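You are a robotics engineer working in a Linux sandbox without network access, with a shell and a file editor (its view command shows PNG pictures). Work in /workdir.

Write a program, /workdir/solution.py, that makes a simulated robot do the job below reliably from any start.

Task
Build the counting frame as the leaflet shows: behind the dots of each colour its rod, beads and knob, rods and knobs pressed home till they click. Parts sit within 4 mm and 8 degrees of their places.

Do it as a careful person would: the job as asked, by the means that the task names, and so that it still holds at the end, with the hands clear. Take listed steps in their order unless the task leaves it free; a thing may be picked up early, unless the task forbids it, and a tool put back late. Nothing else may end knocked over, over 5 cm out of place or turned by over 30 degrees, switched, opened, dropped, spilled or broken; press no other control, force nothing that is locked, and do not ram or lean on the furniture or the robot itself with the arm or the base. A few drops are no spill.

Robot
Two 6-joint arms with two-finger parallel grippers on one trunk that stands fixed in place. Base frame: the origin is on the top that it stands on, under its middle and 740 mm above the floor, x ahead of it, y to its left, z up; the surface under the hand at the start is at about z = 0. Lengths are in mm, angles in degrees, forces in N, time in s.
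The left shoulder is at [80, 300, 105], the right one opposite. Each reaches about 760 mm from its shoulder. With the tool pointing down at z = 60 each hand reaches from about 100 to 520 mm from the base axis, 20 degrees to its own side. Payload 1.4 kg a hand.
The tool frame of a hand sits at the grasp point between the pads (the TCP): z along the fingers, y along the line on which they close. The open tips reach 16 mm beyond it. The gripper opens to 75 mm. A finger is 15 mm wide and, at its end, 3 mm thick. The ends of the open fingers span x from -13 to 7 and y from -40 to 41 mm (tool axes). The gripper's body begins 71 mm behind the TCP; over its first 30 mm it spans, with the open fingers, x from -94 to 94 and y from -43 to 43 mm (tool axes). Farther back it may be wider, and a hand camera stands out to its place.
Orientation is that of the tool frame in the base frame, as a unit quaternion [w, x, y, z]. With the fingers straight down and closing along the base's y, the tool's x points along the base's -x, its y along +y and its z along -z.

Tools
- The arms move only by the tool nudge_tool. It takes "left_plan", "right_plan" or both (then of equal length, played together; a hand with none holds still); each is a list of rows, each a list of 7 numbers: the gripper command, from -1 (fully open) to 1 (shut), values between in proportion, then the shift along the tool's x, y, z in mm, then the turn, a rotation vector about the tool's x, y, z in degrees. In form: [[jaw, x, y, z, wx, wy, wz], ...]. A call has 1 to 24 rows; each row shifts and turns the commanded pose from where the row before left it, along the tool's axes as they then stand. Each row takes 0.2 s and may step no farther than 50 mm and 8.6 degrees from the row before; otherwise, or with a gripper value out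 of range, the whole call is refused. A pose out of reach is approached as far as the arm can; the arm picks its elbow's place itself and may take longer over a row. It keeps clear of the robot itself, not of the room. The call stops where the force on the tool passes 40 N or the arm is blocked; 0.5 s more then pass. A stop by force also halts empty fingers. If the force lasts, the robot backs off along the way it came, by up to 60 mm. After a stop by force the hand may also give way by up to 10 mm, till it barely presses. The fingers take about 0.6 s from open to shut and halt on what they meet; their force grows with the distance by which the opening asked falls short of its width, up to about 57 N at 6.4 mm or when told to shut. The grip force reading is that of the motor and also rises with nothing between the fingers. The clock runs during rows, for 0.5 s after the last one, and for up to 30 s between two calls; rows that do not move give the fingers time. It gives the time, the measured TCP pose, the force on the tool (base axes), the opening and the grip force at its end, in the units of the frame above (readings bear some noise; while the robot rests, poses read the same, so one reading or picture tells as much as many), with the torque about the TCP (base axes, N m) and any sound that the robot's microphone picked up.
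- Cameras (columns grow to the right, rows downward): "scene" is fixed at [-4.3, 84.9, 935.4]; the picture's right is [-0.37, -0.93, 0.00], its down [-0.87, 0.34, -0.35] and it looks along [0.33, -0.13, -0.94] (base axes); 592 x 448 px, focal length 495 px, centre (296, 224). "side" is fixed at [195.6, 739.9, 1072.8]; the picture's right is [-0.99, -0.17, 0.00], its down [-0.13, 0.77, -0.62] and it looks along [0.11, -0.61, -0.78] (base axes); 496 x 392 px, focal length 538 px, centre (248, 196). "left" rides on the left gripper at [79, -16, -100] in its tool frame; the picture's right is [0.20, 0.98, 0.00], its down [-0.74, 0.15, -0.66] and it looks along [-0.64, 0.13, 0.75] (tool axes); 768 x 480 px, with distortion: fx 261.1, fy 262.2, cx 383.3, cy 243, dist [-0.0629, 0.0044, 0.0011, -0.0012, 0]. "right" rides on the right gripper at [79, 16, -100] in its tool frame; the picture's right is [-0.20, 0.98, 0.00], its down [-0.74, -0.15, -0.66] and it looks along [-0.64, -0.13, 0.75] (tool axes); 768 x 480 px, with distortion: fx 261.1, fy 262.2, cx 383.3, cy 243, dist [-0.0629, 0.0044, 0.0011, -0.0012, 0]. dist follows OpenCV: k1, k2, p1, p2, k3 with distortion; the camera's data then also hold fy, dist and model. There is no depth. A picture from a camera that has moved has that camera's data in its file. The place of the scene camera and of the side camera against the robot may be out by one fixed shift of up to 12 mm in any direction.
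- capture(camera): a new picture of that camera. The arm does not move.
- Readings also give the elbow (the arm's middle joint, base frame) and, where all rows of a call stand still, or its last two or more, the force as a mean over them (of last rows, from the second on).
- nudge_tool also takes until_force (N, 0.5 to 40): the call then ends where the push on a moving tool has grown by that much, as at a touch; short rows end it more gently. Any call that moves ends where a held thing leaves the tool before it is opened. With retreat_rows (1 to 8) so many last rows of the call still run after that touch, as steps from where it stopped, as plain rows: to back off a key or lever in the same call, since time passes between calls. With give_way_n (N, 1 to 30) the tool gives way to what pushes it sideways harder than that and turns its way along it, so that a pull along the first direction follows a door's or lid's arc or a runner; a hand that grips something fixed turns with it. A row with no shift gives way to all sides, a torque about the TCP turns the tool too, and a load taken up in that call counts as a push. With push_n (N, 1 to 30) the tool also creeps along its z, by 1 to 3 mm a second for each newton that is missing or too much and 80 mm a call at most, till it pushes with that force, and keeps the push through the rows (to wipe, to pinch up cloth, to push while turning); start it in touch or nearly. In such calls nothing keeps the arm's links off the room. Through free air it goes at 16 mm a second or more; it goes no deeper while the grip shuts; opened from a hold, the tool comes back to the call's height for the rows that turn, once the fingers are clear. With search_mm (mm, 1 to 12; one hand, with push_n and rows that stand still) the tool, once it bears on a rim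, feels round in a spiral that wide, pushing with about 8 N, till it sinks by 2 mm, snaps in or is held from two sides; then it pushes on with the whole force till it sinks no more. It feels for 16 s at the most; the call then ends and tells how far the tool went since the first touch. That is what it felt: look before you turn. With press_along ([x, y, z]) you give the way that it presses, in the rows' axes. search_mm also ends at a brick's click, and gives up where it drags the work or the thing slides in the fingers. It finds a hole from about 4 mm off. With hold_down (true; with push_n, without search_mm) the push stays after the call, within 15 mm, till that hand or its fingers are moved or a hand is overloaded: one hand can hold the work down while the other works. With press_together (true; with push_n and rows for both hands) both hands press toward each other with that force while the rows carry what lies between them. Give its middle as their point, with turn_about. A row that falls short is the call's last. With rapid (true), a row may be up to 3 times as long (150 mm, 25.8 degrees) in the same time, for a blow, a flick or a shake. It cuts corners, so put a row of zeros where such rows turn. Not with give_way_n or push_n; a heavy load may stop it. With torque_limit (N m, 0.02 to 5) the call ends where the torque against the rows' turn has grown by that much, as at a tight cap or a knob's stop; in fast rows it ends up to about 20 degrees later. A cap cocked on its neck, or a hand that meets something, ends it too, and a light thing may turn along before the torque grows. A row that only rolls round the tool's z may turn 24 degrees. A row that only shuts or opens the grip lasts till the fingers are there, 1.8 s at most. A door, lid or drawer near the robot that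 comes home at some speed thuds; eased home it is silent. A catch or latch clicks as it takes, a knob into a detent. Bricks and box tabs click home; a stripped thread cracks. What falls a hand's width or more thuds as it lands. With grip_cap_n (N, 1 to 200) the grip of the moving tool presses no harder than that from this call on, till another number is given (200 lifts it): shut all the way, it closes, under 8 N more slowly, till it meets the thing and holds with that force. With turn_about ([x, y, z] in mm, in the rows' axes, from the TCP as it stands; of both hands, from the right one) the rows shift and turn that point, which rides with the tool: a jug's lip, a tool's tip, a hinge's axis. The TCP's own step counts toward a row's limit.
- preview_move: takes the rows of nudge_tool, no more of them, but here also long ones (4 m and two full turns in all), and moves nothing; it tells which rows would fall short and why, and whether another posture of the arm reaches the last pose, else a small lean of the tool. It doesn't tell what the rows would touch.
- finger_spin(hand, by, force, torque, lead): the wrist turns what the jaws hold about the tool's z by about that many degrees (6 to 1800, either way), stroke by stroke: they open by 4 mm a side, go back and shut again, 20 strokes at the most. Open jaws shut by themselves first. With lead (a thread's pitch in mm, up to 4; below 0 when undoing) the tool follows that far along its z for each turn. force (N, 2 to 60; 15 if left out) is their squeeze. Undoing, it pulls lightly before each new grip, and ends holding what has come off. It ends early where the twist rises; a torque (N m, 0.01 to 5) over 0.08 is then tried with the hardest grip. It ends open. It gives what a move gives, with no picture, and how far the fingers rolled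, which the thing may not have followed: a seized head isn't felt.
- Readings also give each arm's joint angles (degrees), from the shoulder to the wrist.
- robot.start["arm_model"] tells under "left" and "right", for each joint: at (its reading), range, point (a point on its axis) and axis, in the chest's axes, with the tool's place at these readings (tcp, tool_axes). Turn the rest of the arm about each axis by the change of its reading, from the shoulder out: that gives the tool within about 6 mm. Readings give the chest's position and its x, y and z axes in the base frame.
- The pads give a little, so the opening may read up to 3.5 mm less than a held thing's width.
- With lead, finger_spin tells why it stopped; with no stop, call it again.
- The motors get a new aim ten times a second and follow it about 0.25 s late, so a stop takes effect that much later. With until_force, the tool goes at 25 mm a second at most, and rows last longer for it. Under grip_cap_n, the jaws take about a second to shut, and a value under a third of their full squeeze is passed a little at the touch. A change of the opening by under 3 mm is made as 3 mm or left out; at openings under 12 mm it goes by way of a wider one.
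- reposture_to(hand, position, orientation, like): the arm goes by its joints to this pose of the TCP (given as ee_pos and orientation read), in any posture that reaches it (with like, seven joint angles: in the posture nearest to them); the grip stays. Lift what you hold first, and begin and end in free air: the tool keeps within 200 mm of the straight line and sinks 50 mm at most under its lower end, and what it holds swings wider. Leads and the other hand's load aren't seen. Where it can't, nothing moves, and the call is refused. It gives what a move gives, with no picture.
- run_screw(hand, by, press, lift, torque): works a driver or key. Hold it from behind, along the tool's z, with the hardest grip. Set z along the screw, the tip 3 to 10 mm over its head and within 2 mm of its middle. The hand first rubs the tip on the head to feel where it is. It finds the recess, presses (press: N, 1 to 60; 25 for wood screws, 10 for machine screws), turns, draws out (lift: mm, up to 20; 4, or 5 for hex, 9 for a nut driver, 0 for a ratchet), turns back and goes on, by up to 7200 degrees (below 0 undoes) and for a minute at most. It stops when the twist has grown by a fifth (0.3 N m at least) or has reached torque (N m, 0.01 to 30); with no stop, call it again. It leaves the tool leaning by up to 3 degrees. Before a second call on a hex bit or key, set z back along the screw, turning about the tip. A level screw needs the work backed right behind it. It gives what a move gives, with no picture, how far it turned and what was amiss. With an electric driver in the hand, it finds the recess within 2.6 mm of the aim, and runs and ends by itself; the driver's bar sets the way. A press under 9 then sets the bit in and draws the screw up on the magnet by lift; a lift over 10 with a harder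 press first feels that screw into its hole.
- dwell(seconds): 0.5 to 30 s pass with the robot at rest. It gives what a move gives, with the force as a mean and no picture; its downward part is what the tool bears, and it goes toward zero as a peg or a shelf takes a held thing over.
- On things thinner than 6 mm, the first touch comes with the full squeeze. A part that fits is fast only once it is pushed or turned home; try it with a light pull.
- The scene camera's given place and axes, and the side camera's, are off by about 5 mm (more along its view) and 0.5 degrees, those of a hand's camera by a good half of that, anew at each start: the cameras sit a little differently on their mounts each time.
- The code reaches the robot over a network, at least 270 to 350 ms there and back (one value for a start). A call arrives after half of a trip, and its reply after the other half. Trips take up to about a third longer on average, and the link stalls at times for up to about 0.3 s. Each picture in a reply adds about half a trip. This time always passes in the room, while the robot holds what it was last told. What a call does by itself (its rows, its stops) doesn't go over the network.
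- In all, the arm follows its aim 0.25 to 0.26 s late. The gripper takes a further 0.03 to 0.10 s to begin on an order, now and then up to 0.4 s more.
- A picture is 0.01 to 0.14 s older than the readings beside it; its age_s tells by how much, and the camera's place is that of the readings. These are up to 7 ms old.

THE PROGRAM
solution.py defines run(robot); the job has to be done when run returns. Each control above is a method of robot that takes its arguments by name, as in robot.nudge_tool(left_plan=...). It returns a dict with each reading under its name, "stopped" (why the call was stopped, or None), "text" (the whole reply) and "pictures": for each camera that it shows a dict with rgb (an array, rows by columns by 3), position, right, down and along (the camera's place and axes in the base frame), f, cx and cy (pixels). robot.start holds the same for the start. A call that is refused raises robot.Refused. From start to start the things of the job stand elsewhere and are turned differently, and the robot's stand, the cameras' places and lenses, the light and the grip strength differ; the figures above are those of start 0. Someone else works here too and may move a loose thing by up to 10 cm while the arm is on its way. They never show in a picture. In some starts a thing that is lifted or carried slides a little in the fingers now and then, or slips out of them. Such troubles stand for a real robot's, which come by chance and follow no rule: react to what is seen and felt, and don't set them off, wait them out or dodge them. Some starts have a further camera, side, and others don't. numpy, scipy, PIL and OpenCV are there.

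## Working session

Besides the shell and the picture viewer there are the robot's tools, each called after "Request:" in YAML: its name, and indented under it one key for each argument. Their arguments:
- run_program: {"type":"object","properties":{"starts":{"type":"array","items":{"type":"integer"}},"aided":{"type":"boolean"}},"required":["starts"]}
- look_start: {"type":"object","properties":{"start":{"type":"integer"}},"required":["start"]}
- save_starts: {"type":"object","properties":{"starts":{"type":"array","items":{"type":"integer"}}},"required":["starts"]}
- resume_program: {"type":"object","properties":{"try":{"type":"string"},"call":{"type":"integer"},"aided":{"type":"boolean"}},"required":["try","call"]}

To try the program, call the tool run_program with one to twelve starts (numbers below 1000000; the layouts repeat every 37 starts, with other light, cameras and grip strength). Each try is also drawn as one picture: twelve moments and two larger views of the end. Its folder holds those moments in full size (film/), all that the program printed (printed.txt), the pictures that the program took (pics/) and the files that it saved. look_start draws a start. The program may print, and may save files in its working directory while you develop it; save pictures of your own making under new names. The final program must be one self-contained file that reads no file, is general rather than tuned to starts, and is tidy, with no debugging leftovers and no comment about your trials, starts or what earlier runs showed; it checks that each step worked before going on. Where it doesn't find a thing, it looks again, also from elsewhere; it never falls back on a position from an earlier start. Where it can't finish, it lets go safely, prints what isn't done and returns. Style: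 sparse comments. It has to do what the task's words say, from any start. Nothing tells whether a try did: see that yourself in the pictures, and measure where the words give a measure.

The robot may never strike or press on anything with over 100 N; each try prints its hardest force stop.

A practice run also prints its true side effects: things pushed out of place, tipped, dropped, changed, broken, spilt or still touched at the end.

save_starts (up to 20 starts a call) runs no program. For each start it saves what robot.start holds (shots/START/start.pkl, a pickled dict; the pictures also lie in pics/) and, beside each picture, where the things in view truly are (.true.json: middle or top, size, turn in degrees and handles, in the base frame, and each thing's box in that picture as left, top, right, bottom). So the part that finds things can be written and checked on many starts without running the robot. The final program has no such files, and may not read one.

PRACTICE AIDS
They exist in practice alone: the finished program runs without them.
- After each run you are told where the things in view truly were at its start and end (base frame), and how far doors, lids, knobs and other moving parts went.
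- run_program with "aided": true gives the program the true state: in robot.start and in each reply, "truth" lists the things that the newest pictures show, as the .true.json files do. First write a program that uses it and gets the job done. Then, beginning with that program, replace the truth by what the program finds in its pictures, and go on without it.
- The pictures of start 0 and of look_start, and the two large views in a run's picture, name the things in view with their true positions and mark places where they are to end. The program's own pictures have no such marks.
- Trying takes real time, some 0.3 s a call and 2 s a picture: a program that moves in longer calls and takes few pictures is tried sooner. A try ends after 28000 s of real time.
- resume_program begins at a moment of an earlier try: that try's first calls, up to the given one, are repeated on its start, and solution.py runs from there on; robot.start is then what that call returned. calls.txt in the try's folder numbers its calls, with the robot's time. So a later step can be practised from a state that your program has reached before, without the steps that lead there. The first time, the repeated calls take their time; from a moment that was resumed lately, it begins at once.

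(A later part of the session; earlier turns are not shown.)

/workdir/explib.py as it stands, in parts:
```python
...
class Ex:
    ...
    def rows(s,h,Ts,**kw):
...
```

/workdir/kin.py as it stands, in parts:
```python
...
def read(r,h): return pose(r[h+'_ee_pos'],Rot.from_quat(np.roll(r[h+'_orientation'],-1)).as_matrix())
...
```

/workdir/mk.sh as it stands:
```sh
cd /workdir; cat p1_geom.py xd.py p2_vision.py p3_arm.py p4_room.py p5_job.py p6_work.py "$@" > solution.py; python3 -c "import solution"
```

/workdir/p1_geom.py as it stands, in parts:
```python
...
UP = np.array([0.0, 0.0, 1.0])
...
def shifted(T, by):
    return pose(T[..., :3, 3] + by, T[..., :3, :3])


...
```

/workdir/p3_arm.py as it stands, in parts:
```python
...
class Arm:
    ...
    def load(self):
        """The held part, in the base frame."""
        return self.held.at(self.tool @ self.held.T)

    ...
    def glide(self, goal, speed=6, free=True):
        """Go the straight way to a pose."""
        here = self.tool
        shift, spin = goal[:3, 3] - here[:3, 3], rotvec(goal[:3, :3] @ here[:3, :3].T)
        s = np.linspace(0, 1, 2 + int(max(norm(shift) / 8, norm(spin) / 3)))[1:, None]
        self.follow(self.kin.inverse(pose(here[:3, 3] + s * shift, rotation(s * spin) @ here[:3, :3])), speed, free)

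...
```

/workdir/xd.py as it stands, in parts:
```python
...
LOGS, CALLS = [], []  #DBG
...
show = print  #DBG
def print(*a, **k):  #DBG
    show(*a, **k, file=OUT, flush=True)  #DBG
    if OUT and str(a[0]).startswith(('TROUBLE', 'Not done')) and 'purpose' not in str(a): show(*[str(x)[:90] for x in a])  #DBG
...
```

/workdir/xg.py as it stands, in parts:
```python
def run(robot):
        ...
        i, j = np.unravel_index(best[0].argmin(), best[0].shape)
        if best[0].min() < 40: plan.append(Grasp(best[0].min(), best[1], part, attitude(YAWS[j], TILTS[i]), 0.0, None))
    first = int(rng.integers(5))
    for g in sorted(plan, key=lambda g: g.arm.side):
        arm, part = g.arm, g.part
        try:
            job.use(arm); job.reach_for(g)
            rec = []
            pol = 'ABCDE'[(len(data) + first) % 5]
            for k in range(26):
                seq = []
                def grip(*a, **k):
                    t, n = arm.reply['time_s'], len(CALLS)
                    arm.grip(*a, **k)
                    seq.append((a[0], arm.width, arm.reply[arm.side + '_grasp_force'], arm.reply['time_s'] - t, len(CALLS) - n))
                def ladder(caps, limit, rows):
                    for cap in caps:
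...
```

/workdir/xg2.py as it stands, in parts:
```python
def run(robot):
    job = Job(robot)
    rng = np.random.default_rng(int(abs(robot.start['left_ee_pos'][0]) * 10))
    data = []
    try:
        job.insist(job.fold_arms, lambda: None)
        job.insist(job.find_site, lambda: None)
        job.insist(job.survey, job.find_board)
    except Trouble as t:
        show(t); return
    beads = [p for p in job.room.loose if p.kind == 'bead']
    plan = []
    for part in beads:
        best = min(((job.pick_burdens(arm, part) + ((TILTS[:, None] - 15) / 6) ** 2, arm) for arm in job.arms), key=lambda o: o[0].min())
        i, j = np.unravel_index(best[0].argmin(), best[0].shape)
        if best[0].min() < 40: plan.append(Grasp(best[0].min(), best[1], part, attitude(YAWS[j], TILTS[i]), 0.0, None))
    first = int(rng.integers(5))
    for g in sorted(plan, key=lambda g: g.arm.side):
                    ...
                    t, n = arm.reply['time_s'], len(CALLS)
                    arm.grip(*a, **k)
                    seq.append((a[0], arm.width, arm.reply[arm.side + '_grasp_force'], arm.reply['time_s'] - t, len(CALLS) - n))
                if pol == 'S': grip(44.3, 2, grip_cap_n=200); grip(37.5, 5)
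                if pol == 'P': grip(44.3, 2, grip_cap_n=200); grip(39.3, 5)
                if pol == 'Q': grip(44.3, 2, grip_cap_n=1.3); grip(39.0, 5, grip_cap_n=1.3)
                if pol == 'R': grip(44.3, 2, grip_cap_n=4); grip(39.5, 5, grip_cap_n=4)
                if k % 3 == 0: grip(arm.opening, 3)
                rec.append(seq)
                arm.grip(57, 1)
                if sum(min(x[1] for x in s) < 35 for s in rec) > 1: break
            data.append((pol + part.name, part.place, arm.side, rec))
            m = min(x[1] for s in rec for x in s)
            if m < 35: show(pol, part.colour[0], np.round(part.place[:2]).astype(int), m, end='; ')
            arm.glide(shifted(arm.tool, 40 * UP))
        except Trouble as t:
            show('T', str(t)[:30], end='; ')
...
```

Request:
run_program:
  starts: [12]
  aided: true

```text
start 12: the program ran to its end; ended at 433 s after 244 calls; force stops 0; side effects: none; picture: runs/046_start12/film.png
truly, at the start (base frame, mm): counting frame base middle [268.0, -151.0, 18.0], turned -159.0 degrees; red dough bead middle [314.0, 146.0, 22.0], turned 96.0 degrees; yellow dough bead middle [271.0, -346.0, 22.0], turned 133.0 degrees; yellow dough bead middle [169.0, 128.0, 22.0], turned -76.0 degrees; green dough bead middle [243.0, 134.0, 22.0], turned -170.0 degrees; green dough bead middle [389.0, 152.0, 22.0], turned -29.0 degrees; green dough bead middle [270.0, -425.0, 22.0], turned 102.0 degrees; blue dough bead middle [174.0, 45.0, 22.0], turned -123.0 degrees; blue dough bead middle [252.0, 51.0, 22.0], turned 18.0 degrees; blue dough bead middle [395.0, 71.0, 22.0], turned 159.0 degrees; blue dough bead middle [322.0, 63.0, 22.0], turned -60.0 degrees; red rod middle [479.0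, -423.0, 43.0], turned -94.0 degrees; red knob middle [342.0, -431.0, 20.0], turned -94.0 degrees; yellow rod middle [485.0, -327.0, 60.0], turned -94.0 degrees; yellow knob middle [413.0, -355.0, 20.0], turned -94.0 degrees; green rod middle [476.0, -471.0, 77.0], turned -94.0 degrees
truly, at the end (base frame, mm): counting frame base middle [268.0, -151.0, 18.0], turned -159.0 degrees; red dough bead middle [314.0, 146.0, 22.0], turned 96.0 degrees; yellow dough bead middle [271.0, -346.0, 22.0], turned 133.0 degrees; yellow dough bead middle [169.0, 128.0, 22.0], turned -76.0 degrees; green dough bead middle [243.0, 134.0, 22.0], turned -170.0 degrees; green dough bead middle [389.0, 152.0, 22.0], turned -29.0 degrees; green dough bead middle [270.0, -425.0, 22.0], turned 102.0 degrees; blue dough bead middle [174.0, 45.0, 22.0], turned -123.0 degrees; blue dough bead middle [252.0, 51.0, 22.0], turned 18.0 degrees; blue dough bead middle [395.0, 71.0, 22.0], turned 159.0 degrees; blue dough bead middle [322.0, 63.0, 22.0], turned -60.0 degrees; red rod middle [479.0, -423.0, 43.0], turned -94.0 degrees; red knob middle [342.0, -431.0, 20.0], turned -94.0 degrees; yellow rod middle [485.0, -327.0, 60.0], turned -94.0 degrees; yellow knob middle [413.0, -355.0, 20.0], turned -94.0 degrees; green rod middle [476.0, -471.0, 77.0], turned -94.0 degrees
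cap 200
3.1 50.2/0.1(1.3) 45.9/0.1(1.6) 42.9/0.1(1.0) 39.9/0.0(1.5) 37.0/0.1(1.6) 34.0/0.0(1.0)
3.1 50.2/0.1(1.3) 45.9/0.0(1.5) 42.9/0.1(1.6) 39.9/0.1(1.5) 37.0/0.1(1.6) 34.0/0.0(1.6)
3.1 50.2/0.0(1.2) 45.9/0.0(1.1) 42.9/0.0(1.5) 39.9/0.1(1.6) 37.0/0.3(1.5) 34.0/0.2(1.1)
1.0 47.9/0.2(1.0) 47.9/0.1(1.0) 44.9/0.0(1.6) 44.9/0.0(1.1) 44.9/0.0(1.1) 41.9/0.1(1.0) 41.9/0.0(1.1) 41.9/0.1(1.0) 38.9/0.0(1.5) 38.9/0.2(1.1)
1.0 47.9/0.1(1.3) 47.9/0.1(1.0) 44.9/0.0(1.6) 44.9/0.1(1.0) 44.9/0.1(1.0) 41.9/0.1(1.6) 41.9/0.1(1.0) 41.9/0.1(1.1) 38.9/0.0(1.5) 38.9/0.0(1.1)
2.0 47.9/0.0(1.2) 44.9/0.1(1.5) 44.9/0.1(1.1) 41.9/0.1(1.5) 38.9/0.0(1.6) 38.9/0.1(1.0) 36.0/0.0(1.5)
2.0 47.9/0.0(1.2) 44.9/0.1(1.0) 44.9/0.1(1.1) 41.9/0.0(1.0) 38.9/0.0(1.6) 38.9/0.1(1.0) 36.0/0.0(1.5)
ramp 44.9/0.0(2.2) 44.9/0.0(2.1) 44.9/0.0(2.5) 41.9/0.0(3.4) 41.9/0.1(3.2) 41.9/0.0(3.7) 38.9/0.1(4.6) 38.9/0.1(4.5) 38.9/0.1(4.9)
cap 1.3
3.1 50.2/0.1(1.2) 46.9/0.0(1.6) 40.9/0.0(1.1) 40.9/0.1(1.5) 37.0/0.1(1.6) 33.0/0.1(1.5)
3.1 47.9/0.1(1.4) 44.9/0.0(1.1) 43.9/0.0(1.5) 40.9/0.0(1.6) 35.0/0.1(1.0) 32.0/0.0(1.1)
3.1 47.9/0.1(1.4) 44.9/0.3(1.6) 41.9/0.2(1.0) 38.9/0.1(1.0) 36.0/0.1(1.5) 32.0/0.0(1.7)
1.0 47.9/0.1(1.5) 46.9/0.1(1.5) 46.2/3.8(1.6) 43.6/0.0(1.0) 43.6/0.0(1.0) 40.6/0.0(1.2) 40.6/0.0(1.6) 40.6/0.1(1.0) 37.6/0.0(1.1) 37.6/0.0(1.0)
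1.0 46.9/0.1(1.5) 46.9/0.1(1.0) 43.6/0.0(1.6) 43.6/0.1(1.5) 43.6/0.1(1.1) 42.6/0.1(1.5) 39.6/0.0(1.5) 39.6/0.0(1.1) 39.6/0.0(1.0) 36.6/0.1(1.0)
2.0 47.9/0.1(1.5) 44.6/0.1(1.5) 44.6/0.1(1.1) 41.6/0.1(1.5) 38.6/0.0(1.1) 38.6/0.0(1.0) 35.6/0.1(1.1)
2.0 47.9/0.0(1.2) 44.6/0.1(1.6) 44.6/0.1(1.0) 41.6/0.0(1.6) 38.6/0.1(1.0) 38.6/0.0(1.0) 35.6/0.1(1.6)
ramp 44.9/0.1(1.6) 43.9/0.0(2.0) 43.6/0.1(3.0) 41.9/0.1(2.8) 41.9/0.1(3.3) 39.9/0.1(3.7) 38.9/0.1(4.0) 38.9/0.1(4.5) 37.0/0.1(4.9)
shut 1 0.0/0.0(4.5)>0.0/ 0.0/45.8(4.4)>0.0/ 0.0/0.1(4.8)>0.0/ 0.0/0.4(4.8)>0.0/ 0.0/0.0(5.0)>0.0/ 0.0/3.7(5.2)>0.0/
shut 1.3 0.0/19.5(4.8)>0.0/ 0.0/0.0(4.4)>0.0/ 0.0/46.3(4.8)>0.0/ 0.0/0.0(4.8)>0.0/ 0.0/46.0(4.9)>0.0/ 0.0/14.0(5.2)>0.0/
shut 3 0.0/45.5(4.6)>0.0/ 0.0/0.0(4.7)>0.0/ 0.0/0.0(4.6)>0.0/ 0.0/0.0(4.7)>0.0/ 0.0/0.1(4.8)>0.0/ 0.0/0.0(5.2)>0.0/
shut 7 1.0/0.0(4.5)>1.0/ 0.0/3.2(4.6)>0.0/ 0.7/0.0(4.8)>0.7/ 0.0/45.8(4.8)>0.0/ 0.0/6.8(5.1)>0.0/ 0.0/0.1(5.0)>0.0/
```

```bash
cd /workdir && python3 - <<'EOF'
s=open('xg.py').read()
i=s.index("            pol = 'ABCDE'"); j=s.index("                rec.append(seq)")
s=s[:i]+"""            pol = dict(red='S', yellow='S', green='V', blue='U')[part.colour]
            for k in range(10):
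                seq = []
                def grip(*a, **k):
                    t, n = arm.reply['time_s'], len(CALLS)
                    arm.grip(*a, **k)
                    seq.append((a[0], arm.width, arm.reply[arm.side + '_grasp_force'], arm.reply['time_s'] - t, len(CALLS) - n))
                end = dict(S=37.5, V=38.5, U=39.5)[pol]
                for w in (end + 9, end + 6, end + 3, end): grip(w, 2)
                if k % 5 == 0: grip(arm.opening, 3)
"""+s[j:]
s=s.replace("""        except Trouble as t:
            show('T', str(t)[:30], end='; ')""","""        except Trouble as t:
            show('T', str(t)[:90], end='; '); arm.grip(57, 1); arm.glide(shifted(arm.tool, 40 * UP))""")
open('xg2.py','w').write(s)
EOF
sh mk.sh xg2.py
```

```text
(no output)
```

Request:
run_program:
  starts: [12,14,16,26]
  aided: true

```text
start 12: the program ran to its end; ended at 1205 s after 742 calls; force stops 0; side effects: count bead red1 broken; count bead yellow1 broken; count bead yellow2 broken; count bead green1 broken; count bead green3 broken; count bead blue3 broken; picture: runs/047_start12/film.png
truly, at the start (base frame, mm): counting frame base middle [268.0, -151.0, 18.0], turned -159.0 degrees; red dough bead middle [314.0, 146.0, 22.0], turned 96.0 degrees; yellow dough bead middle [271.0, -346.0, 22.0], turned 133.0 degrees; yellow dough bead middle [169.0, 128.0, 22.0], turned -76.0 degrees; green dough bead middle [243.0, 134.0, 22.0], turned -170.0 degrees; green dough bead middle [389.0, 152.0, 22.0], turned -29.0 degrees; green dough bead middle [270.0, -425.0, 22.0], turned 102.0 degrees; blue dough bead middle [174.0, 45.0, 22.0], turned -123.0 degrees; blue dough bead middle [252.0, 51.0, 22.0], turned 18.0 degrees; blue dough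 bead middle [395.0, 71.0, 22.0], turned 159.0 degrees; blue dough bead middle [322.0, 63.0, 22.0], turned -60.0 degrees; red rod middle [479.0, -423.0, 43.0], turned -94.0 degrees; red knob middle [342.0, -431.0, 20.0], turned -94.0 degrees; yellow rod middle [485.0, -327.0, 60.0], turned -94.0 degrees; yellow knob middle [413.0, -355.0, 20.0], turned -94.0 degrees; green rod middle [476.0, -471.0, 77.0], turned -94.0 degrees
truly, at the end (base frame, mm): counting frame base middle [268.0, -151.0, 18.0], turned -159.0 degrees; red dough bead middle [314.0, 147.0, 22.0], turned 94.0 degrees; yellow dough bead middle [271.0, -346.0, 22.0], turned 139.0 degrees; yellow dough bead middle [170.0, 128.0, 22.0], turned -84.0 degrees; green dough bead middle [242.0, 134.0, 22.0], turned -170.0 degrees; green dough bead middle [390.0, 152.0, 22.0], turned -34.0 degrees; green dough bead middle [270.0, -426.0, 22.0], turned 106.0 degrees; blue dough bead middle [175.0, 45.0, 22.0], turned -114.0 degrees; blue dough bead middle [252.0, 51.0, 22.0], turned 18.0 degrees; blue dough bead middle [395.0, 71.0, 22.0], turned 158.0 degrees; blue dough bead middle [322.0, 63.0, 22.0], turned -54.0 degrees; red rod middle [479.0, -423.0, 43.0], turned -94.0 degrees; red knob middle [342.0, -431.0, 20.0], turned -94.0 degrees; yellow rod middle [485.0, -327.0, 60.0], turned -94.0 degrees; yellow knob middle [413.0, -355.0, 20.0], turned -94.0 degrees; green rod middle [476.0, -471.0, 77.0], turned -94.0 degrees

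start 14: the program ran to its end; ended at 1167 s after 696 calls; force stops 0; side effects: count bead red1 broken; count bead yellow1 broken; count bead yellow2 broken; count bead green1 broken; count bead green2 broken; count bead green3 broken; picture: runs/047_start14/film.png
truly, at the start (base frame, mm): counting frame base middle [273.0, -15.0, 18.0], turned -169.0 degrees; red dough bead middle [387.0, 297.0, 22.0], turned 90.0 degrees; yellow dough bead middle [212.0, -287.0, 22.0], turned 137.0 degrees; yellow dough bead middle [241.0, 295.0, 22.0], turned -82.0 degrees; green dough bead middle [315.0, 293.0, 22.0], turned -176.0 degrees; green dough bead middle [462.0, 294.0, 22.0], turned -35.0 degrees; green dough bead middle [216.0, -366.0, 22.0], turned 106.0 degrees; blue dough bead middle [237.0, 213.0, 22.0], turned -129.0 degrees; blue dough bead middle [315.0, 210.0, 22.0], turned 12.0 degrees; blue dough bead middle [459.0, 213.0, 22.0], turned 153.0 degrees; blue dough bead middle [385.0, 214.0, 22.0], turned -66.0 degrees; red rod middle [425.0, -353.0, 43.0], turned -90.0 degrees; red knob middle [288.0, -368.0, 20.0], turned -90.0 degrees; yellow rod middle [425.0, -257.0, 60.0], turned -90.0 degrees; yellow knob middle [355.0, -288.0, 20.0], turned -90.0 degrees; green rod middle [425.0, -399.0, 77.0], turned -90.0 degrees
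truly, at the end (base frame, mm): counting frame base middle [273.0, -15.0, 18.0], turned -169.0 degrees; red dough bead middle [388.0, 296.0, 22.0], turned 88.0 degrees; yellow dough bead middle [212.0, -288.0, 22.0], turned 135.0 degrees; yellow dough bead middle [241.0, 296.0, 22.0], turned -84.0 degrees; green dough bead middle [315.0, 293.0, 22.0], turned -174.0 degrees; green dough bead middle [463.0, 294.0, 22.0], turned -42.0 degrees; green dough bead middle [216.0, -364.0, 22.0], turned 96.0 degrees; blue dough bead middle [237.0, 214.0, 22.0], turned -130.0 degrees; blue dough bead middle [315.0, 211.0, 22.0], turned 6.0 degrees; blue dough bead middle [459.0, 212.0, 22.0], turned 156.0 degrees; blue dough bead middle [386.0, 214.0, 22.0], turned -59.0 degrees; red rod middle [425.0, -353.0, 43.0], turned -90.0 degrees; red knob middle [288.0, -368.0, 20.0], turned -90.0 degrees; yellow rod middle [426.0, -257.0, 60.0], turned -90.0 degrees; yellow knob middle [355.0, -288.0, 20.0], turned -90.0 degrees; green rod middle [425.0, -401.0, 77.0], turned -90.0 degrees
S r [397 294] 32.0; U b [325 207] 32.8; V g [ 218 -370] 32.8;

start 16: the program ran to its end; ended at 1064 s after 669 calls; force stops 0; side effects: count bead red1 broken; count bead yellow1 broken; count bead green1 broken; count bead green2 broken; count bead green3 broken; count bead blue2 broken; picture: runs/047_start16/film.png
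truly, at the start (base frame, mm): counting frame base middle [226.0, -38.0, 18.0], turned -22.0 degrees; red dough bead middle [359.0, 271.0, 22.0], turned 80.0 degrees; yellow dough bead middle [182.0, -288.0, 22.0], turned 139.0 degrees; yellow dough bead middle [214.0, 294.0, 22.0], turned -92.0 degrees; green dough bead middle [286.0, 279.0, 22.0], turned 174.0 degrees; green dough bead middle [432.0, 255.0, 22.0], turned -45.0 degrees; green dough bead middle [189.0, -367.0, 22.0], turned 108.0 degrees; blue dough bead middle [196.0, 214.0, 22.0], turned -139.0 degrees; blue dough bead middle [272.0, 197.0, 22.0], turned 2.0 degrees; blue dough bead middle [415.0, 176.0, 22.0], turned 143.0 degrees; blue dough bead middle [343.0, 189.0, 22.0], turned -76.0 degrees; red rod middle [397.0, -344.0, 43.0], turned -88.0 degrees; red knob middle [261.0, -365.0, 20.0], turned -88.0 degrees; yellow rod middle [394.0, -248.0, 60.0], turned -88.0 degrees; yellow knob middle [325.0, -283.0, 20.0], turned -88.0 degrees; green rod middle [399.0, -392.0, 77.0], turned -88.0 degrees
truly, at the end (base frame, mm): counting frame base middle [226.0, -38.0, 18.0], turned -22.0 degrees; red dough bead middle [359.0, 272.0, 22.0], turned 85.0 degrees; yellow dough bead middle [182.0, -288.0, 22.0], turned 134.0 degrees; yellow dough bead middle [210.0, 268.0, 22.0], turned -90.0 degrees; green dough bead middle [287.0, 280.0, 22.0], turned 167.0 degrees; green dough bead middle [432.0, 255.0, 22.0], turned -48.0 degrees; green dough bead middle [189.0, -365.0, 22.0], turned 107.0 degrees; blue dough bead middle [196.0, 213.0, 22.0], turned -145.0 degrees; blue dough bead middle [272.0, 197.0, 22.0], turned 3.0 degrees; blue dough bead middle [415.0, 176.0, 22.0], turned 145.0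 degrees; blue dough bead middle [343.0, 189.0, 22.0], turned -74.0 degrees; red rod middle [397.0, -344.0, 43.0], turned -88.0 degrees; red knob middle [261.0, -365.0, 20.0], turned -88.0 degrees; yellow rod middle [394.0, -248.0, 60.0], turned -88.0 degrees; yellow knob middle [325.0, -283.0, 20.0], turned -88.0 degrees; green rod middle [399.0, -392.0, 77.0], turned -88.0 degrees
T the yellow bead is not where it was; V g [ 182 -367] 32.8;

start 26: the program ran to its end; ended at 1245 s after 773 calls; force stops 0; side effects: count bead red1 broken; count bead blue1 broken; count bead blue2 broken; count bead blue4 broken; picture: runs/047_start26/film.png
truly, at the start (base frame, mm): counting frame base middle [245.0, -51.0, 18.0], turned -135.0 degrees; red dough bead middle [334.0, 279.0, 22.0], turned 96.0 degrees; yellow dough bead middle [275.0, -265.0, 22.0], turned 137.0 degrees; yellow dough bead middle [188.0, 263.0, 22.0], turned -76.0 degrees; green dough bead middle [262.0, 268.0, 22.0], turned -170.0 degrees; green dough bead middle [409.0, 284.0, 22.0], turned -29.0 degrees; green dough bead middle [279.0, -344.0, 22.0], turned 106.0 degrees; blue dough bead middle [192.0, 180.0, 22.0], turned -123.0 degrees; blue dough bead middle [270.0, 185.0, 22.0], turned 18.0 degrees; blue dough bead middle [413.0, 202.0, 22.0], turned 159.0 degrees; blue dough bead middle [340.0, 196.0, 22.0], turned -60.0 degrees; red rod middle [488.0, -329.0, 43.0], turned -90.0 degrees; red knob middle [351.0, -345.0, 20.0], turned -90.0 degrees; yellow rod middle [488.0, -233.0, 60.0], turned -90.0 degrees; yellow knob middle [418.0, -265.0, 20.0], turned -90.0 degrees; green knob middle [353.0, -268.0, 20.0], turned -90.0 degrees
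truly, at the end (base frame, mm): counting frame base middle [245.0, -51.0, 18.0], turned -135.0 degrees; red dough bead middle [336.0, 280.0, 22.0], turned 103.0 degrees; yellow dough bead middle [276.0, -264.0, 22.0], turned 134.0 degrees; yellow dough bead middle [188.0, 265.0, 22.0], turned -84.0 degrees; green dough bead middle [262.0, 270.0, 22.0], turned -174.0 degrees; green dough bead middle [409.0, 284.0, 22.0], turned -30.0 degrees; green dough bead middle [280.0, -344.0, 22.0], turned 103.0 degrees; blue dough bead middle [193.0, 181.0, 22.0], turned -117.0 degrees; blue dough bead middle [270.0, 185.0, 22.0], turned 15.0 degrees; blue dough bead middle [413.0, 203.0, 22.0], turned 156.0 degrees; blue dough bead middle [340.0, 196.0, 22.0], turned -64.0 degrees; red rod middle [488.0, -329.0, 43.0], turned -90.0 degrees; red knob middle [351.0, -345.0, 20.0], turned -90.0 degrees; yellow rod middle [488.0, -233.0, 60.0], turned -90.0 degrees; yellow knob middle [418.0, -265.0, 20.0], turned -90.0 degrees; green rod middle [488.0, -377.0, 77.0], turned -90.0 degrees
```

```bash
cd /workdir && python3 - <<'EOF'
import pickle,glob,numpy as np,collections
np.set_printoptions(precision=1,suppress=True,linewidth=200)
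for p in 'U':
  for f in sorted(glob.glob('runs/047*/grips.pkl')):
    s=int(f.split('start')[1].split('/')[0])
    for name,place,side,rec in pickle.load(open(f,'rb')):
        if name[0]==p and s in (14,26): 
            print(s,side[0],place[:2].astype(int))
            for q in rec[:4]: print('    ',' '.join('%.1f:%.1f/%.1f%s'%(x[0],x[1],x[2],'*'*(x[4]>1)) for x in q))
            print('    ',' '.join('%.1f/%.1f%s'%(q[3][1],q[3][2],'*'*(q[3][4]>1)) for q in rec[4:]))
EOF
```

```text
14 l [467 208]
     48.5:48.8/0.1 45.5:46.0/0.1 42.5:40.6/1.6 39.5:39.4/0.6* 39.5:39.8/1.7
     48.5:48.8/0.0 45.5:45.6/0.1 42.5:42.5/0.1 39.5:39.0/0.8
     48.5:48.4/0.0 45.5:45.2/0.1 42.5:42.1/0.1 39.5:39.8/3.0
     48.5:48.8/0.1 45.5:45.6/0.0 42.5:42.5/0.1 39.5:37.8/2.9
     40.6/0.2* 39.8/3.4 38.2/3.8 39.8/2.8 37.8/3.8 39.8/2.9
14 l [394 211]
     48.5:48.4/0.0 45.5:45.6/0.0 42.5:41.0/1.8* 39.5:38.2/2.7 39.5:38.2/2.7
     48.5:48.4/0.0 45.5:45.2/0.1 42.5:43.3/1.4* 39.5:39.8/1.4
     48.5:48.8/0.1 45.5:45.6/0.0 42.5:42.5/0.1 39.5:39.4/3.5
     48.5:48.8/0.1 45.5:46.0/0.0 42.5:40.6/1.4 39.5:39.4/1.4*
     37.1/2.7 39.0/3.5 38.2/2.0* 38.2/4.7 39.0/2.6 39.4/6.2
14 l [246 210]
     48.5:48.4/0.1 45.5:45.2/0.0 42.5:42.9/0.9* 39.5:39.8/2.4 39.5:39.4/1.9
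     48.5:48.4/0.1 45.5:45.6/0.0 42.5:42.5/0.1 39.5:39.0/2.7
     48.5:48.8/0.0 45.5:45.6/0.0 42.5:41.0/1.2 39.5:38.2/2.4
     48.5:48.4/0.0 45.5:45.2/0.1 42.5:42.5/1.2 39.5:38.6/2.6
     37.8/1.3* 38.2/0.9* 39.4/1.3 39.4/0.0* 39.8/0.7* 37.8/1.0
14 l [324 207]
     48.5:48.8/0.1 45.5:46.0/0.1 42.5:41.0/1.6 39.5:38.6/2.5 39.5:38.6/2.4
     48.5:48.8/0.1 45.5:45.6/0.1 42.5:41.3/0.6 39.5:38.6/2.4
     48.5:48.8/0.0 45.5:45.6/0.1 42.5:42.1/0.2 39.5:38.6/1.3
     48.5:48.8/0.0 45.5:45.6/0.1 42.5:42.9/0.9 39.5:32.8/13.7
     39.4/1.0 39.4/1.3 39.4/0.1 37.8/2.3 39.4/1.5 39.8/1.5
26 l [339 192]
     48.5:48.6/0.0 45.5:45.5/0.2 42.5:42.7/0.7* 39.5:38.8/1.8* 39.5:38.8/2.0
     48.5:49.0/0.1 45.5:45.8/0.0 42.5:40.9/0.9 39.5:39.2/1.7
     48.5:47.9/0.1 45.5:45.1/0.2 42.5:42.3/1.1 39.5:38.5/1.7*
     48.5:48.6/0.0 45.5:45.5/0.0 42.5:42.7/0.1 39.5:38.5/2.2*
     38.8/1.6* 39.2/0.6* 39.5/1.7 37.8/2.3* 37.8/1.5 37.8/1.4
26 l [270 181]
     48.5:49.0/0.2 45.5:45.8/0.1 42.5:40.9/1.8 39.5:39.2/1.0 39.5:39.2/2.0
     48.5:48.3/0.0 45.5:45.1/0.1 42.5:42.3/1.1 39.5:38.8/2.0*
     48.5:49.0/0.1 45.5:45.8/0.1 42.5:40.9/2.7 39.5:39.9/0.1
     48.5:47.9/0.1 45.5:45.1/0.0 42.5:42.0/0.1 39.5:39.5/2.0
     39.9/2.3 37.8/2.2 37.8/3.4 37.8/2.8 37.8/2.4 38.1/3.3
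26 l [412 197]
     48.5:49.0/0.0 45.5:45.8/0.0 42.5:43.4/1.1 39.5:38.1/2.8* 39.5:38.1/2.8
     48.5:49.0/0.0 45.5:45.8/0.2 42.5:40.9/2.8 39.5:38.1/2.7*
     48.5:48.3/0.0 45.5:45.1/0.1 42.5:42.7/2.0 39.5:39.2/1.6*
     48.5:47.9/0.1 45.5:45.1/0.2 42.5:42.3/1.5 39.5:38.8/1.3*
     38.5/2.0* 39.2/2.6* 38.1/2.7* 38.8/2.6* 38.1/2.2* 38.8/1.8*
26 l [191 176]
     48.5:49.0/0.1 45.5:45.8/0.0 42.5:40.9/1.1 39.5:40.2/0.4 39.5:39.9/1.3
     48.5:48.6/0.0 45.5:45.8/0.1 42.5:41.3/1.6* 39.5:38.8/2.7*
     48.5:48.6/0.1 45.5:45.8/0.1 42.5:41.6/0.2* 39.5:38.8/2.5*
     48.5:49.0/0.1 45.5:45.8/0.1 42.5:41.3/1.2* 39.5:38.8/2.5
     39.5/1.2 39.9/1.1 37.8/1.6 37.8/1.0 37.8/1.8 37.4/1.0
```

```bash
cd /workdir && cat > t61.py <<'EOF'
import pickle,glob,numpy as np,collections
n=0;chg=[];rows=[]
for f in sorted(glob.glob('runs/0[34]*/calls.pkl')):
    if int(f[5:8]) not in (38,39,40,41,42,43,44): continue
    C=pickle.load(open(f,'rb'))
    for i,c in enumerate(C):
        if c[2]==44.3 and C[i+1][2]==0:
            seq=[];j=i+1
            while j<len(C) and C[j][1]==c[1] and C[j][2]==0: seq.append((C[j][3],C[j][4],bool(C[j][7])));j+=1
            rows.append((c[3],c[4],C[i+1][0]-c[0],seq,f[5:16]))
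print(len(rows))
for r in rows[:14]: print('%.1f/%.1f dt %.1f'%r[:3],' '.join('%.1f/%.1f%s'%(w,g,'*'*s) for w,g,s in r[3][:14]))
print()
for r in rows:
    w=np.array([x[0] for x in r[3]])
    if len(w)>1 and w.min()>25 and np.ptp(w)>1.6: print(r[4],'%.1f/%.1f dt %.1f'%r[:3],' '.join('%.1f/%.1f%s'%(w,g,'*'*s) for w,g,s in r[3][:12]))
EOF
python3 t61.py | cut -c1-200 | head -70
```

```text
434
43.8/0.0 dt 2.1 39.0/3.0 38.7/2.3 38.7/2.2 38.7/2.4 38.7/2.3 39.0/2.9 38.7/2.0 38.7/2.1 38.7/1.9 38.7/2.3 38.7/2.4
44.2/0.3 dt 2.1 39.4/2.6 39.4/2.9 39.4/2.0 39.4/3.0 39.4/3.3 39.4/2.6 39.4/2.8 39.0/1.9 39.0/2.3
44.2/0.5 dt 1.9 39.0/2.0 39.0/2.5 39.0/2.4 39.0/2.6 39.0/2.2 39.0/2.8 39.0/2.2 39.0/2.1 39.0/2.0
44.2/0.2 dt 2.3 39.0/2.4 39.0/2.0 39.0/2.4 39.0/2.4 39.0/2.0 39.0/2.6 39.0/2.1 39.0/2.3 39.0/2.0
44.2/1.3 dt 1.8 44.2/0.9
44.2/1.3 dt 1.8 44.2/1.3
44.2/1.0 dt 1.9 44.2/0.7
44.2/1.0 dt 2.4 36.5/5.8 36.5/5.4 36.5/6.2 36.5/5.7 36.5/5.6 36.5/5.6 36.5/5.4 36.5/5.2 36.2/5.3 36.2/5.3
45.1/0.1 dt 2.3 39.7/2.0 39.7/2.1 39.7/1.8 39.7/1.8 39.7/2.5 39.7/1.7 39.7/2.0 39.7/2.3 39.7/2.2 39.7/2.2
43.8/0.9 dt 1.8 40.3/1.9 40.3/2.0 40.3/1.8 40.3/1.9 40.3/2.2 40.3/1.7 40.3/2.0 40.3/1.3 40.3/1.9 40.3/1.5
44.2/1.4 dt 1.9 39.4/1.6 39.4/2.3 39.4/2.6 39.4/2.6 39.4/2.8 39.4/2.4 39.4/2.5 39.4/2.4 39.4/2.1 39.4/2.7
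44.5/0.0 dt 2.1 40.6/1.5 40.6/1.1 40.6/1.4 40.6/1.4 40.6/1.3 40.6/1.1 40.6/1.1 41.0/3.5 41.0/2.8 40.6/0.8
43.8/0.6 dt 2.3 39.0/2.3 39.0/3.1 39.0/2.9 39.0/2.3 39.0/2.6 39.0/2.1 39.0/2.2 39.0/2.9 39.0/2.6
43.6/1.3 dt 2.2 39.9/2.6 39.9/2.4 39.9/2.2 39.9/1.5 39.9/2.3 39.9/1.8 39.9/1.9 39.6/1.8

038_start12 44.6/1.7 dt 1.9 40.9/1.6 40.9/1.7 40.9/1.7 40.9/1.9 40.9/1.2 40.9/2.4 40.9/2.0 38.6/13.3 38.0/6.1
038_start13 44.0/1.4 dt 1.9 44.0/0.8 37.2/5.9* 35.6/5.6 35.6/5.5 35.6/5.8
038_start24 44.2/1.0 dt 1.8 44.2/1.3 44.3/1.8 44.3/1.4 44.3/1.6 44.3/1.9 44.3/1.4 44.3/1.4 31.1/0.0*
038_start24 44.6/0.0 dt 1.9 40.9/1.7 41.2/3.8 41.0/3.2 40.8/1.2 40.8/0.9 40.8/1.3 40.8/1.2 40.8/1.4 36.5/5.2 36.4/5.3 36.4/4.6
038_start34 43.8/0.6 dt 2.3 40.9/1.6 40.9/1.3 40.9/1.3 40.9/1.1 40.8/0.9 40.9/1.9 40.8/1.2 40.9/0.5 37.2/3.2 37.2/2.8
042_start0/ 44.1/0.8 dt 1.8 40.4/1.8 40.4/2.3 40.4/1.6 56.4/0.0
042_start0/ 44.2/1.4 dt 1.9 38.2/3.2 38.2/3.1 38.2/3.3 56.2/0.0*
042_start15 44.1/0.0 dt 2.2 38.9/2.4 38.9/2.6 38.9/2.6 55.8/0.1
042_start15 43.7/0.2 dt 2.0 39.2/2.9 39.2/3.1 39.1/2.1 56.3/0.1*
042_start21 44.2/1.9 dt 1.8 44.2/1.2 40.3/2.2 40.3/1.9 56.3/0.1
042_start21 43.7/0.0 dt 2.1 40.0/2.7 40.3/3.2 40.0/1.7 56.0/0.1
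042_start21 44.5/0.0 dt 1.9 39.5/3.1 39.5/3.1 39.5/2.7 56.3/0.1*
042_start30 44.5/0.2 dt 2.1 39.5/2.6 39.5/3.0 56.6/0.3
042_start30 44.5/0.1 dt 2.0 40.7/2.7 40.7/2.9 55.9/0.0*
042_start4/ 43.8/0.6 dt 1.8 38.5/3.5 38.5/3.3 38.5/2.7 56.3/0.1
042_start4/ 43.8/0.6 dt 1.8 38.7/2.5 38.7/1.9 27.1/0.0*
042_start4/ 44.4/0.1 dt 2.0 40.7/1.2 40.7/1.0 40.7/1.1 56.5/0.1*
042_start7/ 44.1/0.7 dt 1.9 39.3/2.1 39.3/2.0 39.3/2.7 56.4/0.1*
043_start0/ 44.1/0.2 dt 2.2 40.4/1.5 40.2/2.0 40.2/1.6 56.2/0.0
043_start0/ 44.5/1.1 dt 2.3 37.6/3.1 37.8/3.6 55.8/0.1
043_start0/ 44.1/1.1 dt 2.3 38.5/3.0 38.5/3.2 38.5/2.8 56.5/0.1*
043_start15 44.5/0.2 dt 2.1 39.1/2.7 39.1/3.1 39.1/2.2 56.2/0.1*
043_start15 44.5/0.7 dt 2.1 39.2/2.2 39.2/2.0 39.2/1.8 56.3/0.1*
043_start15 43.9/0.0 dt 2.1 40.5/2.4 40.3/1.9 40.7/4.1 56.5/0.1*
043_start15 44.5/0.9 dt 1.9 38.5/3.5 38.5/2.9 38.5/3.4 56.5/0.0*
043_start21 44.2/0.2 dt 2.3 37.8/3.9 37.8/4.3 55.7/0.0
043_start21 43.7/0.5 dt 1.8 37.5/4.4 37.5/4.4 56.6/0.0
043_start21 44.5/0.2 dt 2.0 39.2/2.2 39.2/2.7 39.2/2.5 56.3/0.1
043_start21 43.4/5.5 dt 2.4 38.6/3.7 38.6/3.2 38.6/3.3 56.6/0.1
043_start21 44.5/0.5 dt 2.1 39.8/2.7 39.8/2.5 56.6/0.1
043_start21 44.2/0.9 dt 2.2 39.2/2.4 39.2/3.1 38.9/3.0 56.0/0.0*
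043_start30 44.1/0.7 dt 2.3 40.3/2.4 40.3/2.8 40.3/2.6 56.2/0.0
043_start30 43.7/0.6 dt 2.9 31.9/0.5 31.9/5.5 31.9/5.6 55.9/0.0*
043_start4/ 43.8/0.7 dt 2.0 38.9/3.0 38.7/2.7 55.9/0.0
043_start4/ 44.4/0.2 dt 2.2 39.2/2.7 39.2/2.5 39.2/2.0 56.1/0.2
043_start4/ 44.0/0.1 dt 2.0 39.2/1.8 39.2/1.4 39.2/1.7 56.1/0.0*
043_start4/ 44.4/0.7 dt 1.9 39.6/1.9 39.6/2.1 39.6/1.6 56.5/0.0*
043_start4/ 44.0/0.9 dt 1.9 40.3/1.5 40.3/1.8 56.1/0.0
043_start4/ 44.4/0.3 dt 2.0 39.4/2.1 39.4/2.1 39.4/1.9 39.4/2.3 36.1/4.7 36.1/4.7 36.1/4.4 36.1/4.5 36.7/3.3 36.7/3.4
043_start4/ 44.4/0.6 dt 1.9 40.3/1.6 40.3/2.0 40.3/1.3 56.3/0.0*
043_start4/ 44.4/0.0 dt 1.8 40.7/1.0 40.7/1.3 40.7/1.0 40.7/1.0 40.7/1.9 40.7/0.9 40.7/1.0 40.7/1.4 37.8/2.3 37.8/2.7
043_start7/ 44.1/0.9 dt 2.4 39.3/2.0 39.3/1.8 39.3/2.0 39.3/2.2 56.1/0.1*
043_start7/ 43.8/1.0 dt 1.9 39.6/1.8 39.6/1.8 39.6/1.7 56.4/0.2*
043_start7/ 44.1/1.1 dt 1.3 43.2/5.2* 38.7/2.1 38.7/2.9 38.7/2.3 56.7/0.1*
043_start7/ 43.8/0.0 dt 2.1 40.5/4.2 40.8/4.5 40.8/5.1 56.7/0.1*
043_start7/ 43.8/0.4 dt 2.4 40.8/1.1 36.6/5.3 36.6/4.8 36.6/4.4 36.6/4.8 36.6/5.4 36.6/4.6 37.5/5.5 37.5/5.4
043_start7/ 42.3/1.2 dt 2.4 41.1/1.6 41.1/1.6 41.1/1.3 56.1/0.1*
043_start7/ 44.1/1.1 dt 1.9 39.6/1.9 39.6/2.0 39.6/1.7 56.4/0.1*
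044_start0/ 44.1/1.1 dt 1.8 39.6/2.7 39.6/2.5 56.5/0.0
044_start0/ 43.8/0.9 dt 1.9 39.8/2.1 39.8/1.8 39.8/2.1 55.8/0.1
044_start0/ 44.7/0.9 dt 2.0 40.9/1.1 40.9/1.3 55.9/0.1
044_start0/ 44.2/0.7 dt 2.0 40.4/1.6 40.4/1.2 56.2/0.1
044_start0/ 43.6/0.0 dt 2.0 39.9/2.5 40.2/3.9 40.4/4.0 56.1/0.1*
044_start0/ 44.1/0.2 dt 2.0 40.5/1.9 40.5/1.6 40.5/2.0 55.8/0.1*
```

```bash
cd /workdir && python3 - <<'EOF'
import pickle,glob,numpy as np,collections
np.set_printoptions(precision=1,suppress=True,linewidth=200)
R=collections.defaultdict(list)
for f in sorted(glob.glob('runs/037*/grips.pkl')):
    for name,place,side,rec in pickle.load(open(f,'rb')):
        for k,seq in enumerate(rec):
            sh=[x for x in seq if x[0]==0]
            for i,x in enumerate(sh): R[name[0],i].append(x[1:4]+(sh[i-1][1] if i else 0,))
for p,L in sorted(R.items()):
    L=np.array(L);print(p,len(L),np.histogram(L[:,0],[30,35,36,37,38,39,40,41,42,43,44,46])[0],'tail',[tuple(np.round(x,1).tolist()) for x in L if x[0]<36.6 or x[1]>7])
C=[]
for f in sorted(glob.glob('runs/0[34]*/calls.pkl')):
    if int(f[5:8]) not in (38,39,40,41,42,43,44): continue
    c=pickle.load(open(f,'rb'))
    for i,a in enumerate(c[:-1]):
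        if a[2]==44.3 and c[i+1][2]==0: C.append((a[3],a[4],c[i+1][0]-a[0],c[i+1][3],c[i+1][4]))
C=np.array(C)
for lo,hi in ((0,.35),(.35,.75),(.75,1.05),(1.05,1.35),(1.35,9)):
    m=(C[:,1]>=lo)&(C[:,1]<hi);print('pre g',lo,hi,m.sum(),np.histogram(C[m,3],[30,35,36,37,38,39,40,41,42,43,44,46])[0])
for lo,hi in ((0,43),(43,43.9),(43.9,44.3),(44.3,46)):
    m=(C[:,0]>=lo)&(C[:,0]<hi);print('pre w',lo,hi,m.sum(),np.histogram(C[m,3],[30,35,36,37,38,39,40,41,42,43,44,46])[0])
for lo,hi in ((0,1.85),(1.85,1.95),(1.95,2.05),(2.05,2.15),(2.15,2.25),(2.25,2.35),(2.35,2.45),(2.45,9)):
    m=(C[:,2]>=lo)&(C[:,2]<hi);print('dt',lo,hi,m.sum(),np.histogram(C[m,3],[30,35,36,37,38,39,40,41,42,43,44,46])[0])
EOF
```

```text
('A', 0) 312 [  0   0   3  10  19  32  47 130  60   5   6] tail [(36.5, 5.0, 3.2, 0.0), (36.0, 4.5, 3.6, 0.0)]
('A', 1) 140 [ 1  0  4 11  9  2  1 51 52  6  3] tail [(33.6, 18.2, 2.9, 41.6), (39.9, 21.4, 3.0, 42.6)]
('A', 2) 108 [ 0  1  7 11 15  0  3 23 42  6  0] tail [(35.2, 6.4, 2.9, 41.6), (36.2, 4.6, 2.4, 41.6), (36.5, 4.1, 2.4, 42.2), (37.0, 8.9, 2.9, 41.6)]
('B', 0) 312 [  0   2   3   6  42  59 105  48  36   2   9] tail [(35.8, 3.2, 2.6, 0.0), (37.8, 16.5, 2.5, 0.0), (36.5, 3.6, 2.5, 0.0), (37.8, 16.5, 2.6, 0.0), (36.5, 3.1, 2.0, 0.0), (38.3, 11.1, 2.4, 0.0), (35.1, 0.5, 2.3, 0.0)]
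('B', 1) 39 [ 0  0  3  2  6  7  2  1 16  0  2] tail [(36.0, 4.6, 2.4, 42.6), (39.8, 15.5, 2.4, 42.5), (36.3, 3.5, 2.4, 43.7)]
('D', 0) 260 [  0   0   0   0   3   8  13 100  52  16  68] tail []
('D', 1) 112 [ 0  1  1  2  4  4  7  2 22 14 55] tail [(35.6, 5.4, 2.4, 42.6), (42.3, 11.6, 2.5, 44.8)]
('D', 2) 89 [ 0  0  0  2 17 15 14  0 11  4 26] tail [(40.6, 15.7, 2.4, 44.5)]
('E', 0) 286 [ 0  2  0 12 20 38 71 73 20 42  8] tail [(35.5, 17.7, 2.7, 0.0), (40.2, 15.9, 2.5, 0.0), (35.1, 15.2, 2.6, 0.0), (38.5, 16.5, 2.9, 0.0)]
('E', 1) 60 [ 1  0  0  2  7  9  1  0  5 29  6] tail [(34.6, 4.9, 2.5, 43.2)]
pre g 0 0.35 125 [ 1  0  1  4 19 50 38 10  2  0  0]
pre g 0.35 0.75 98 [ 1  0  1  3 17 32 27  2  1  1 13]
pre g 0.75 1.05 86 [ 0  0  1  1 12 22  9  2  5  6 28]
pre g 1.05 1.35 71 [ 0  0  0  1  9 11 10  1  7  8 24]
pre g 1.35 9 54 [ 0  0  0  0  6  4  6  1  4 12 21]
pre w 0 43 25 [ 0  0  0  0  6  0  1  2 16  0  0]
pre w 43 43.9 101 [ 1  0  2  4 25 35 16  0  2 16  0]
pre w 43.9 44.3 178 [ 1  0  1  2 22 49 40  6  0 10 47]
pre w 44.3 46 130 [ 0  0  0  3 10 35 33  8  1  1 39]
dt 0 1.85 98 [ 0  0  1  1  5 16 18  0  3 13 41]
dt 1.85 1.95 121 [ 0  0  0  2 14 22 24  1  7 12 39]
dt 1.95 2.05 84 [ 0  0  0  1 15 34 18  7  1  2  6]
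dt 2.05 2.15 56 [ 0  0  0  2 10 24 12  5  3  0  0]
dt 2.15 2.25 24 [0 0 0 0 5 9 8 1 1 0 0]
dt 2.25 2.35 24 [0 0 0 2 5 7 7 1 2 0 0]
dt 2.35 2.45 14 [0 0 1 1 3 5 2 1 1 0 0]
dt 2.45 9 13 [2 0 1 0 6 2 1 0 1 0 0]
```

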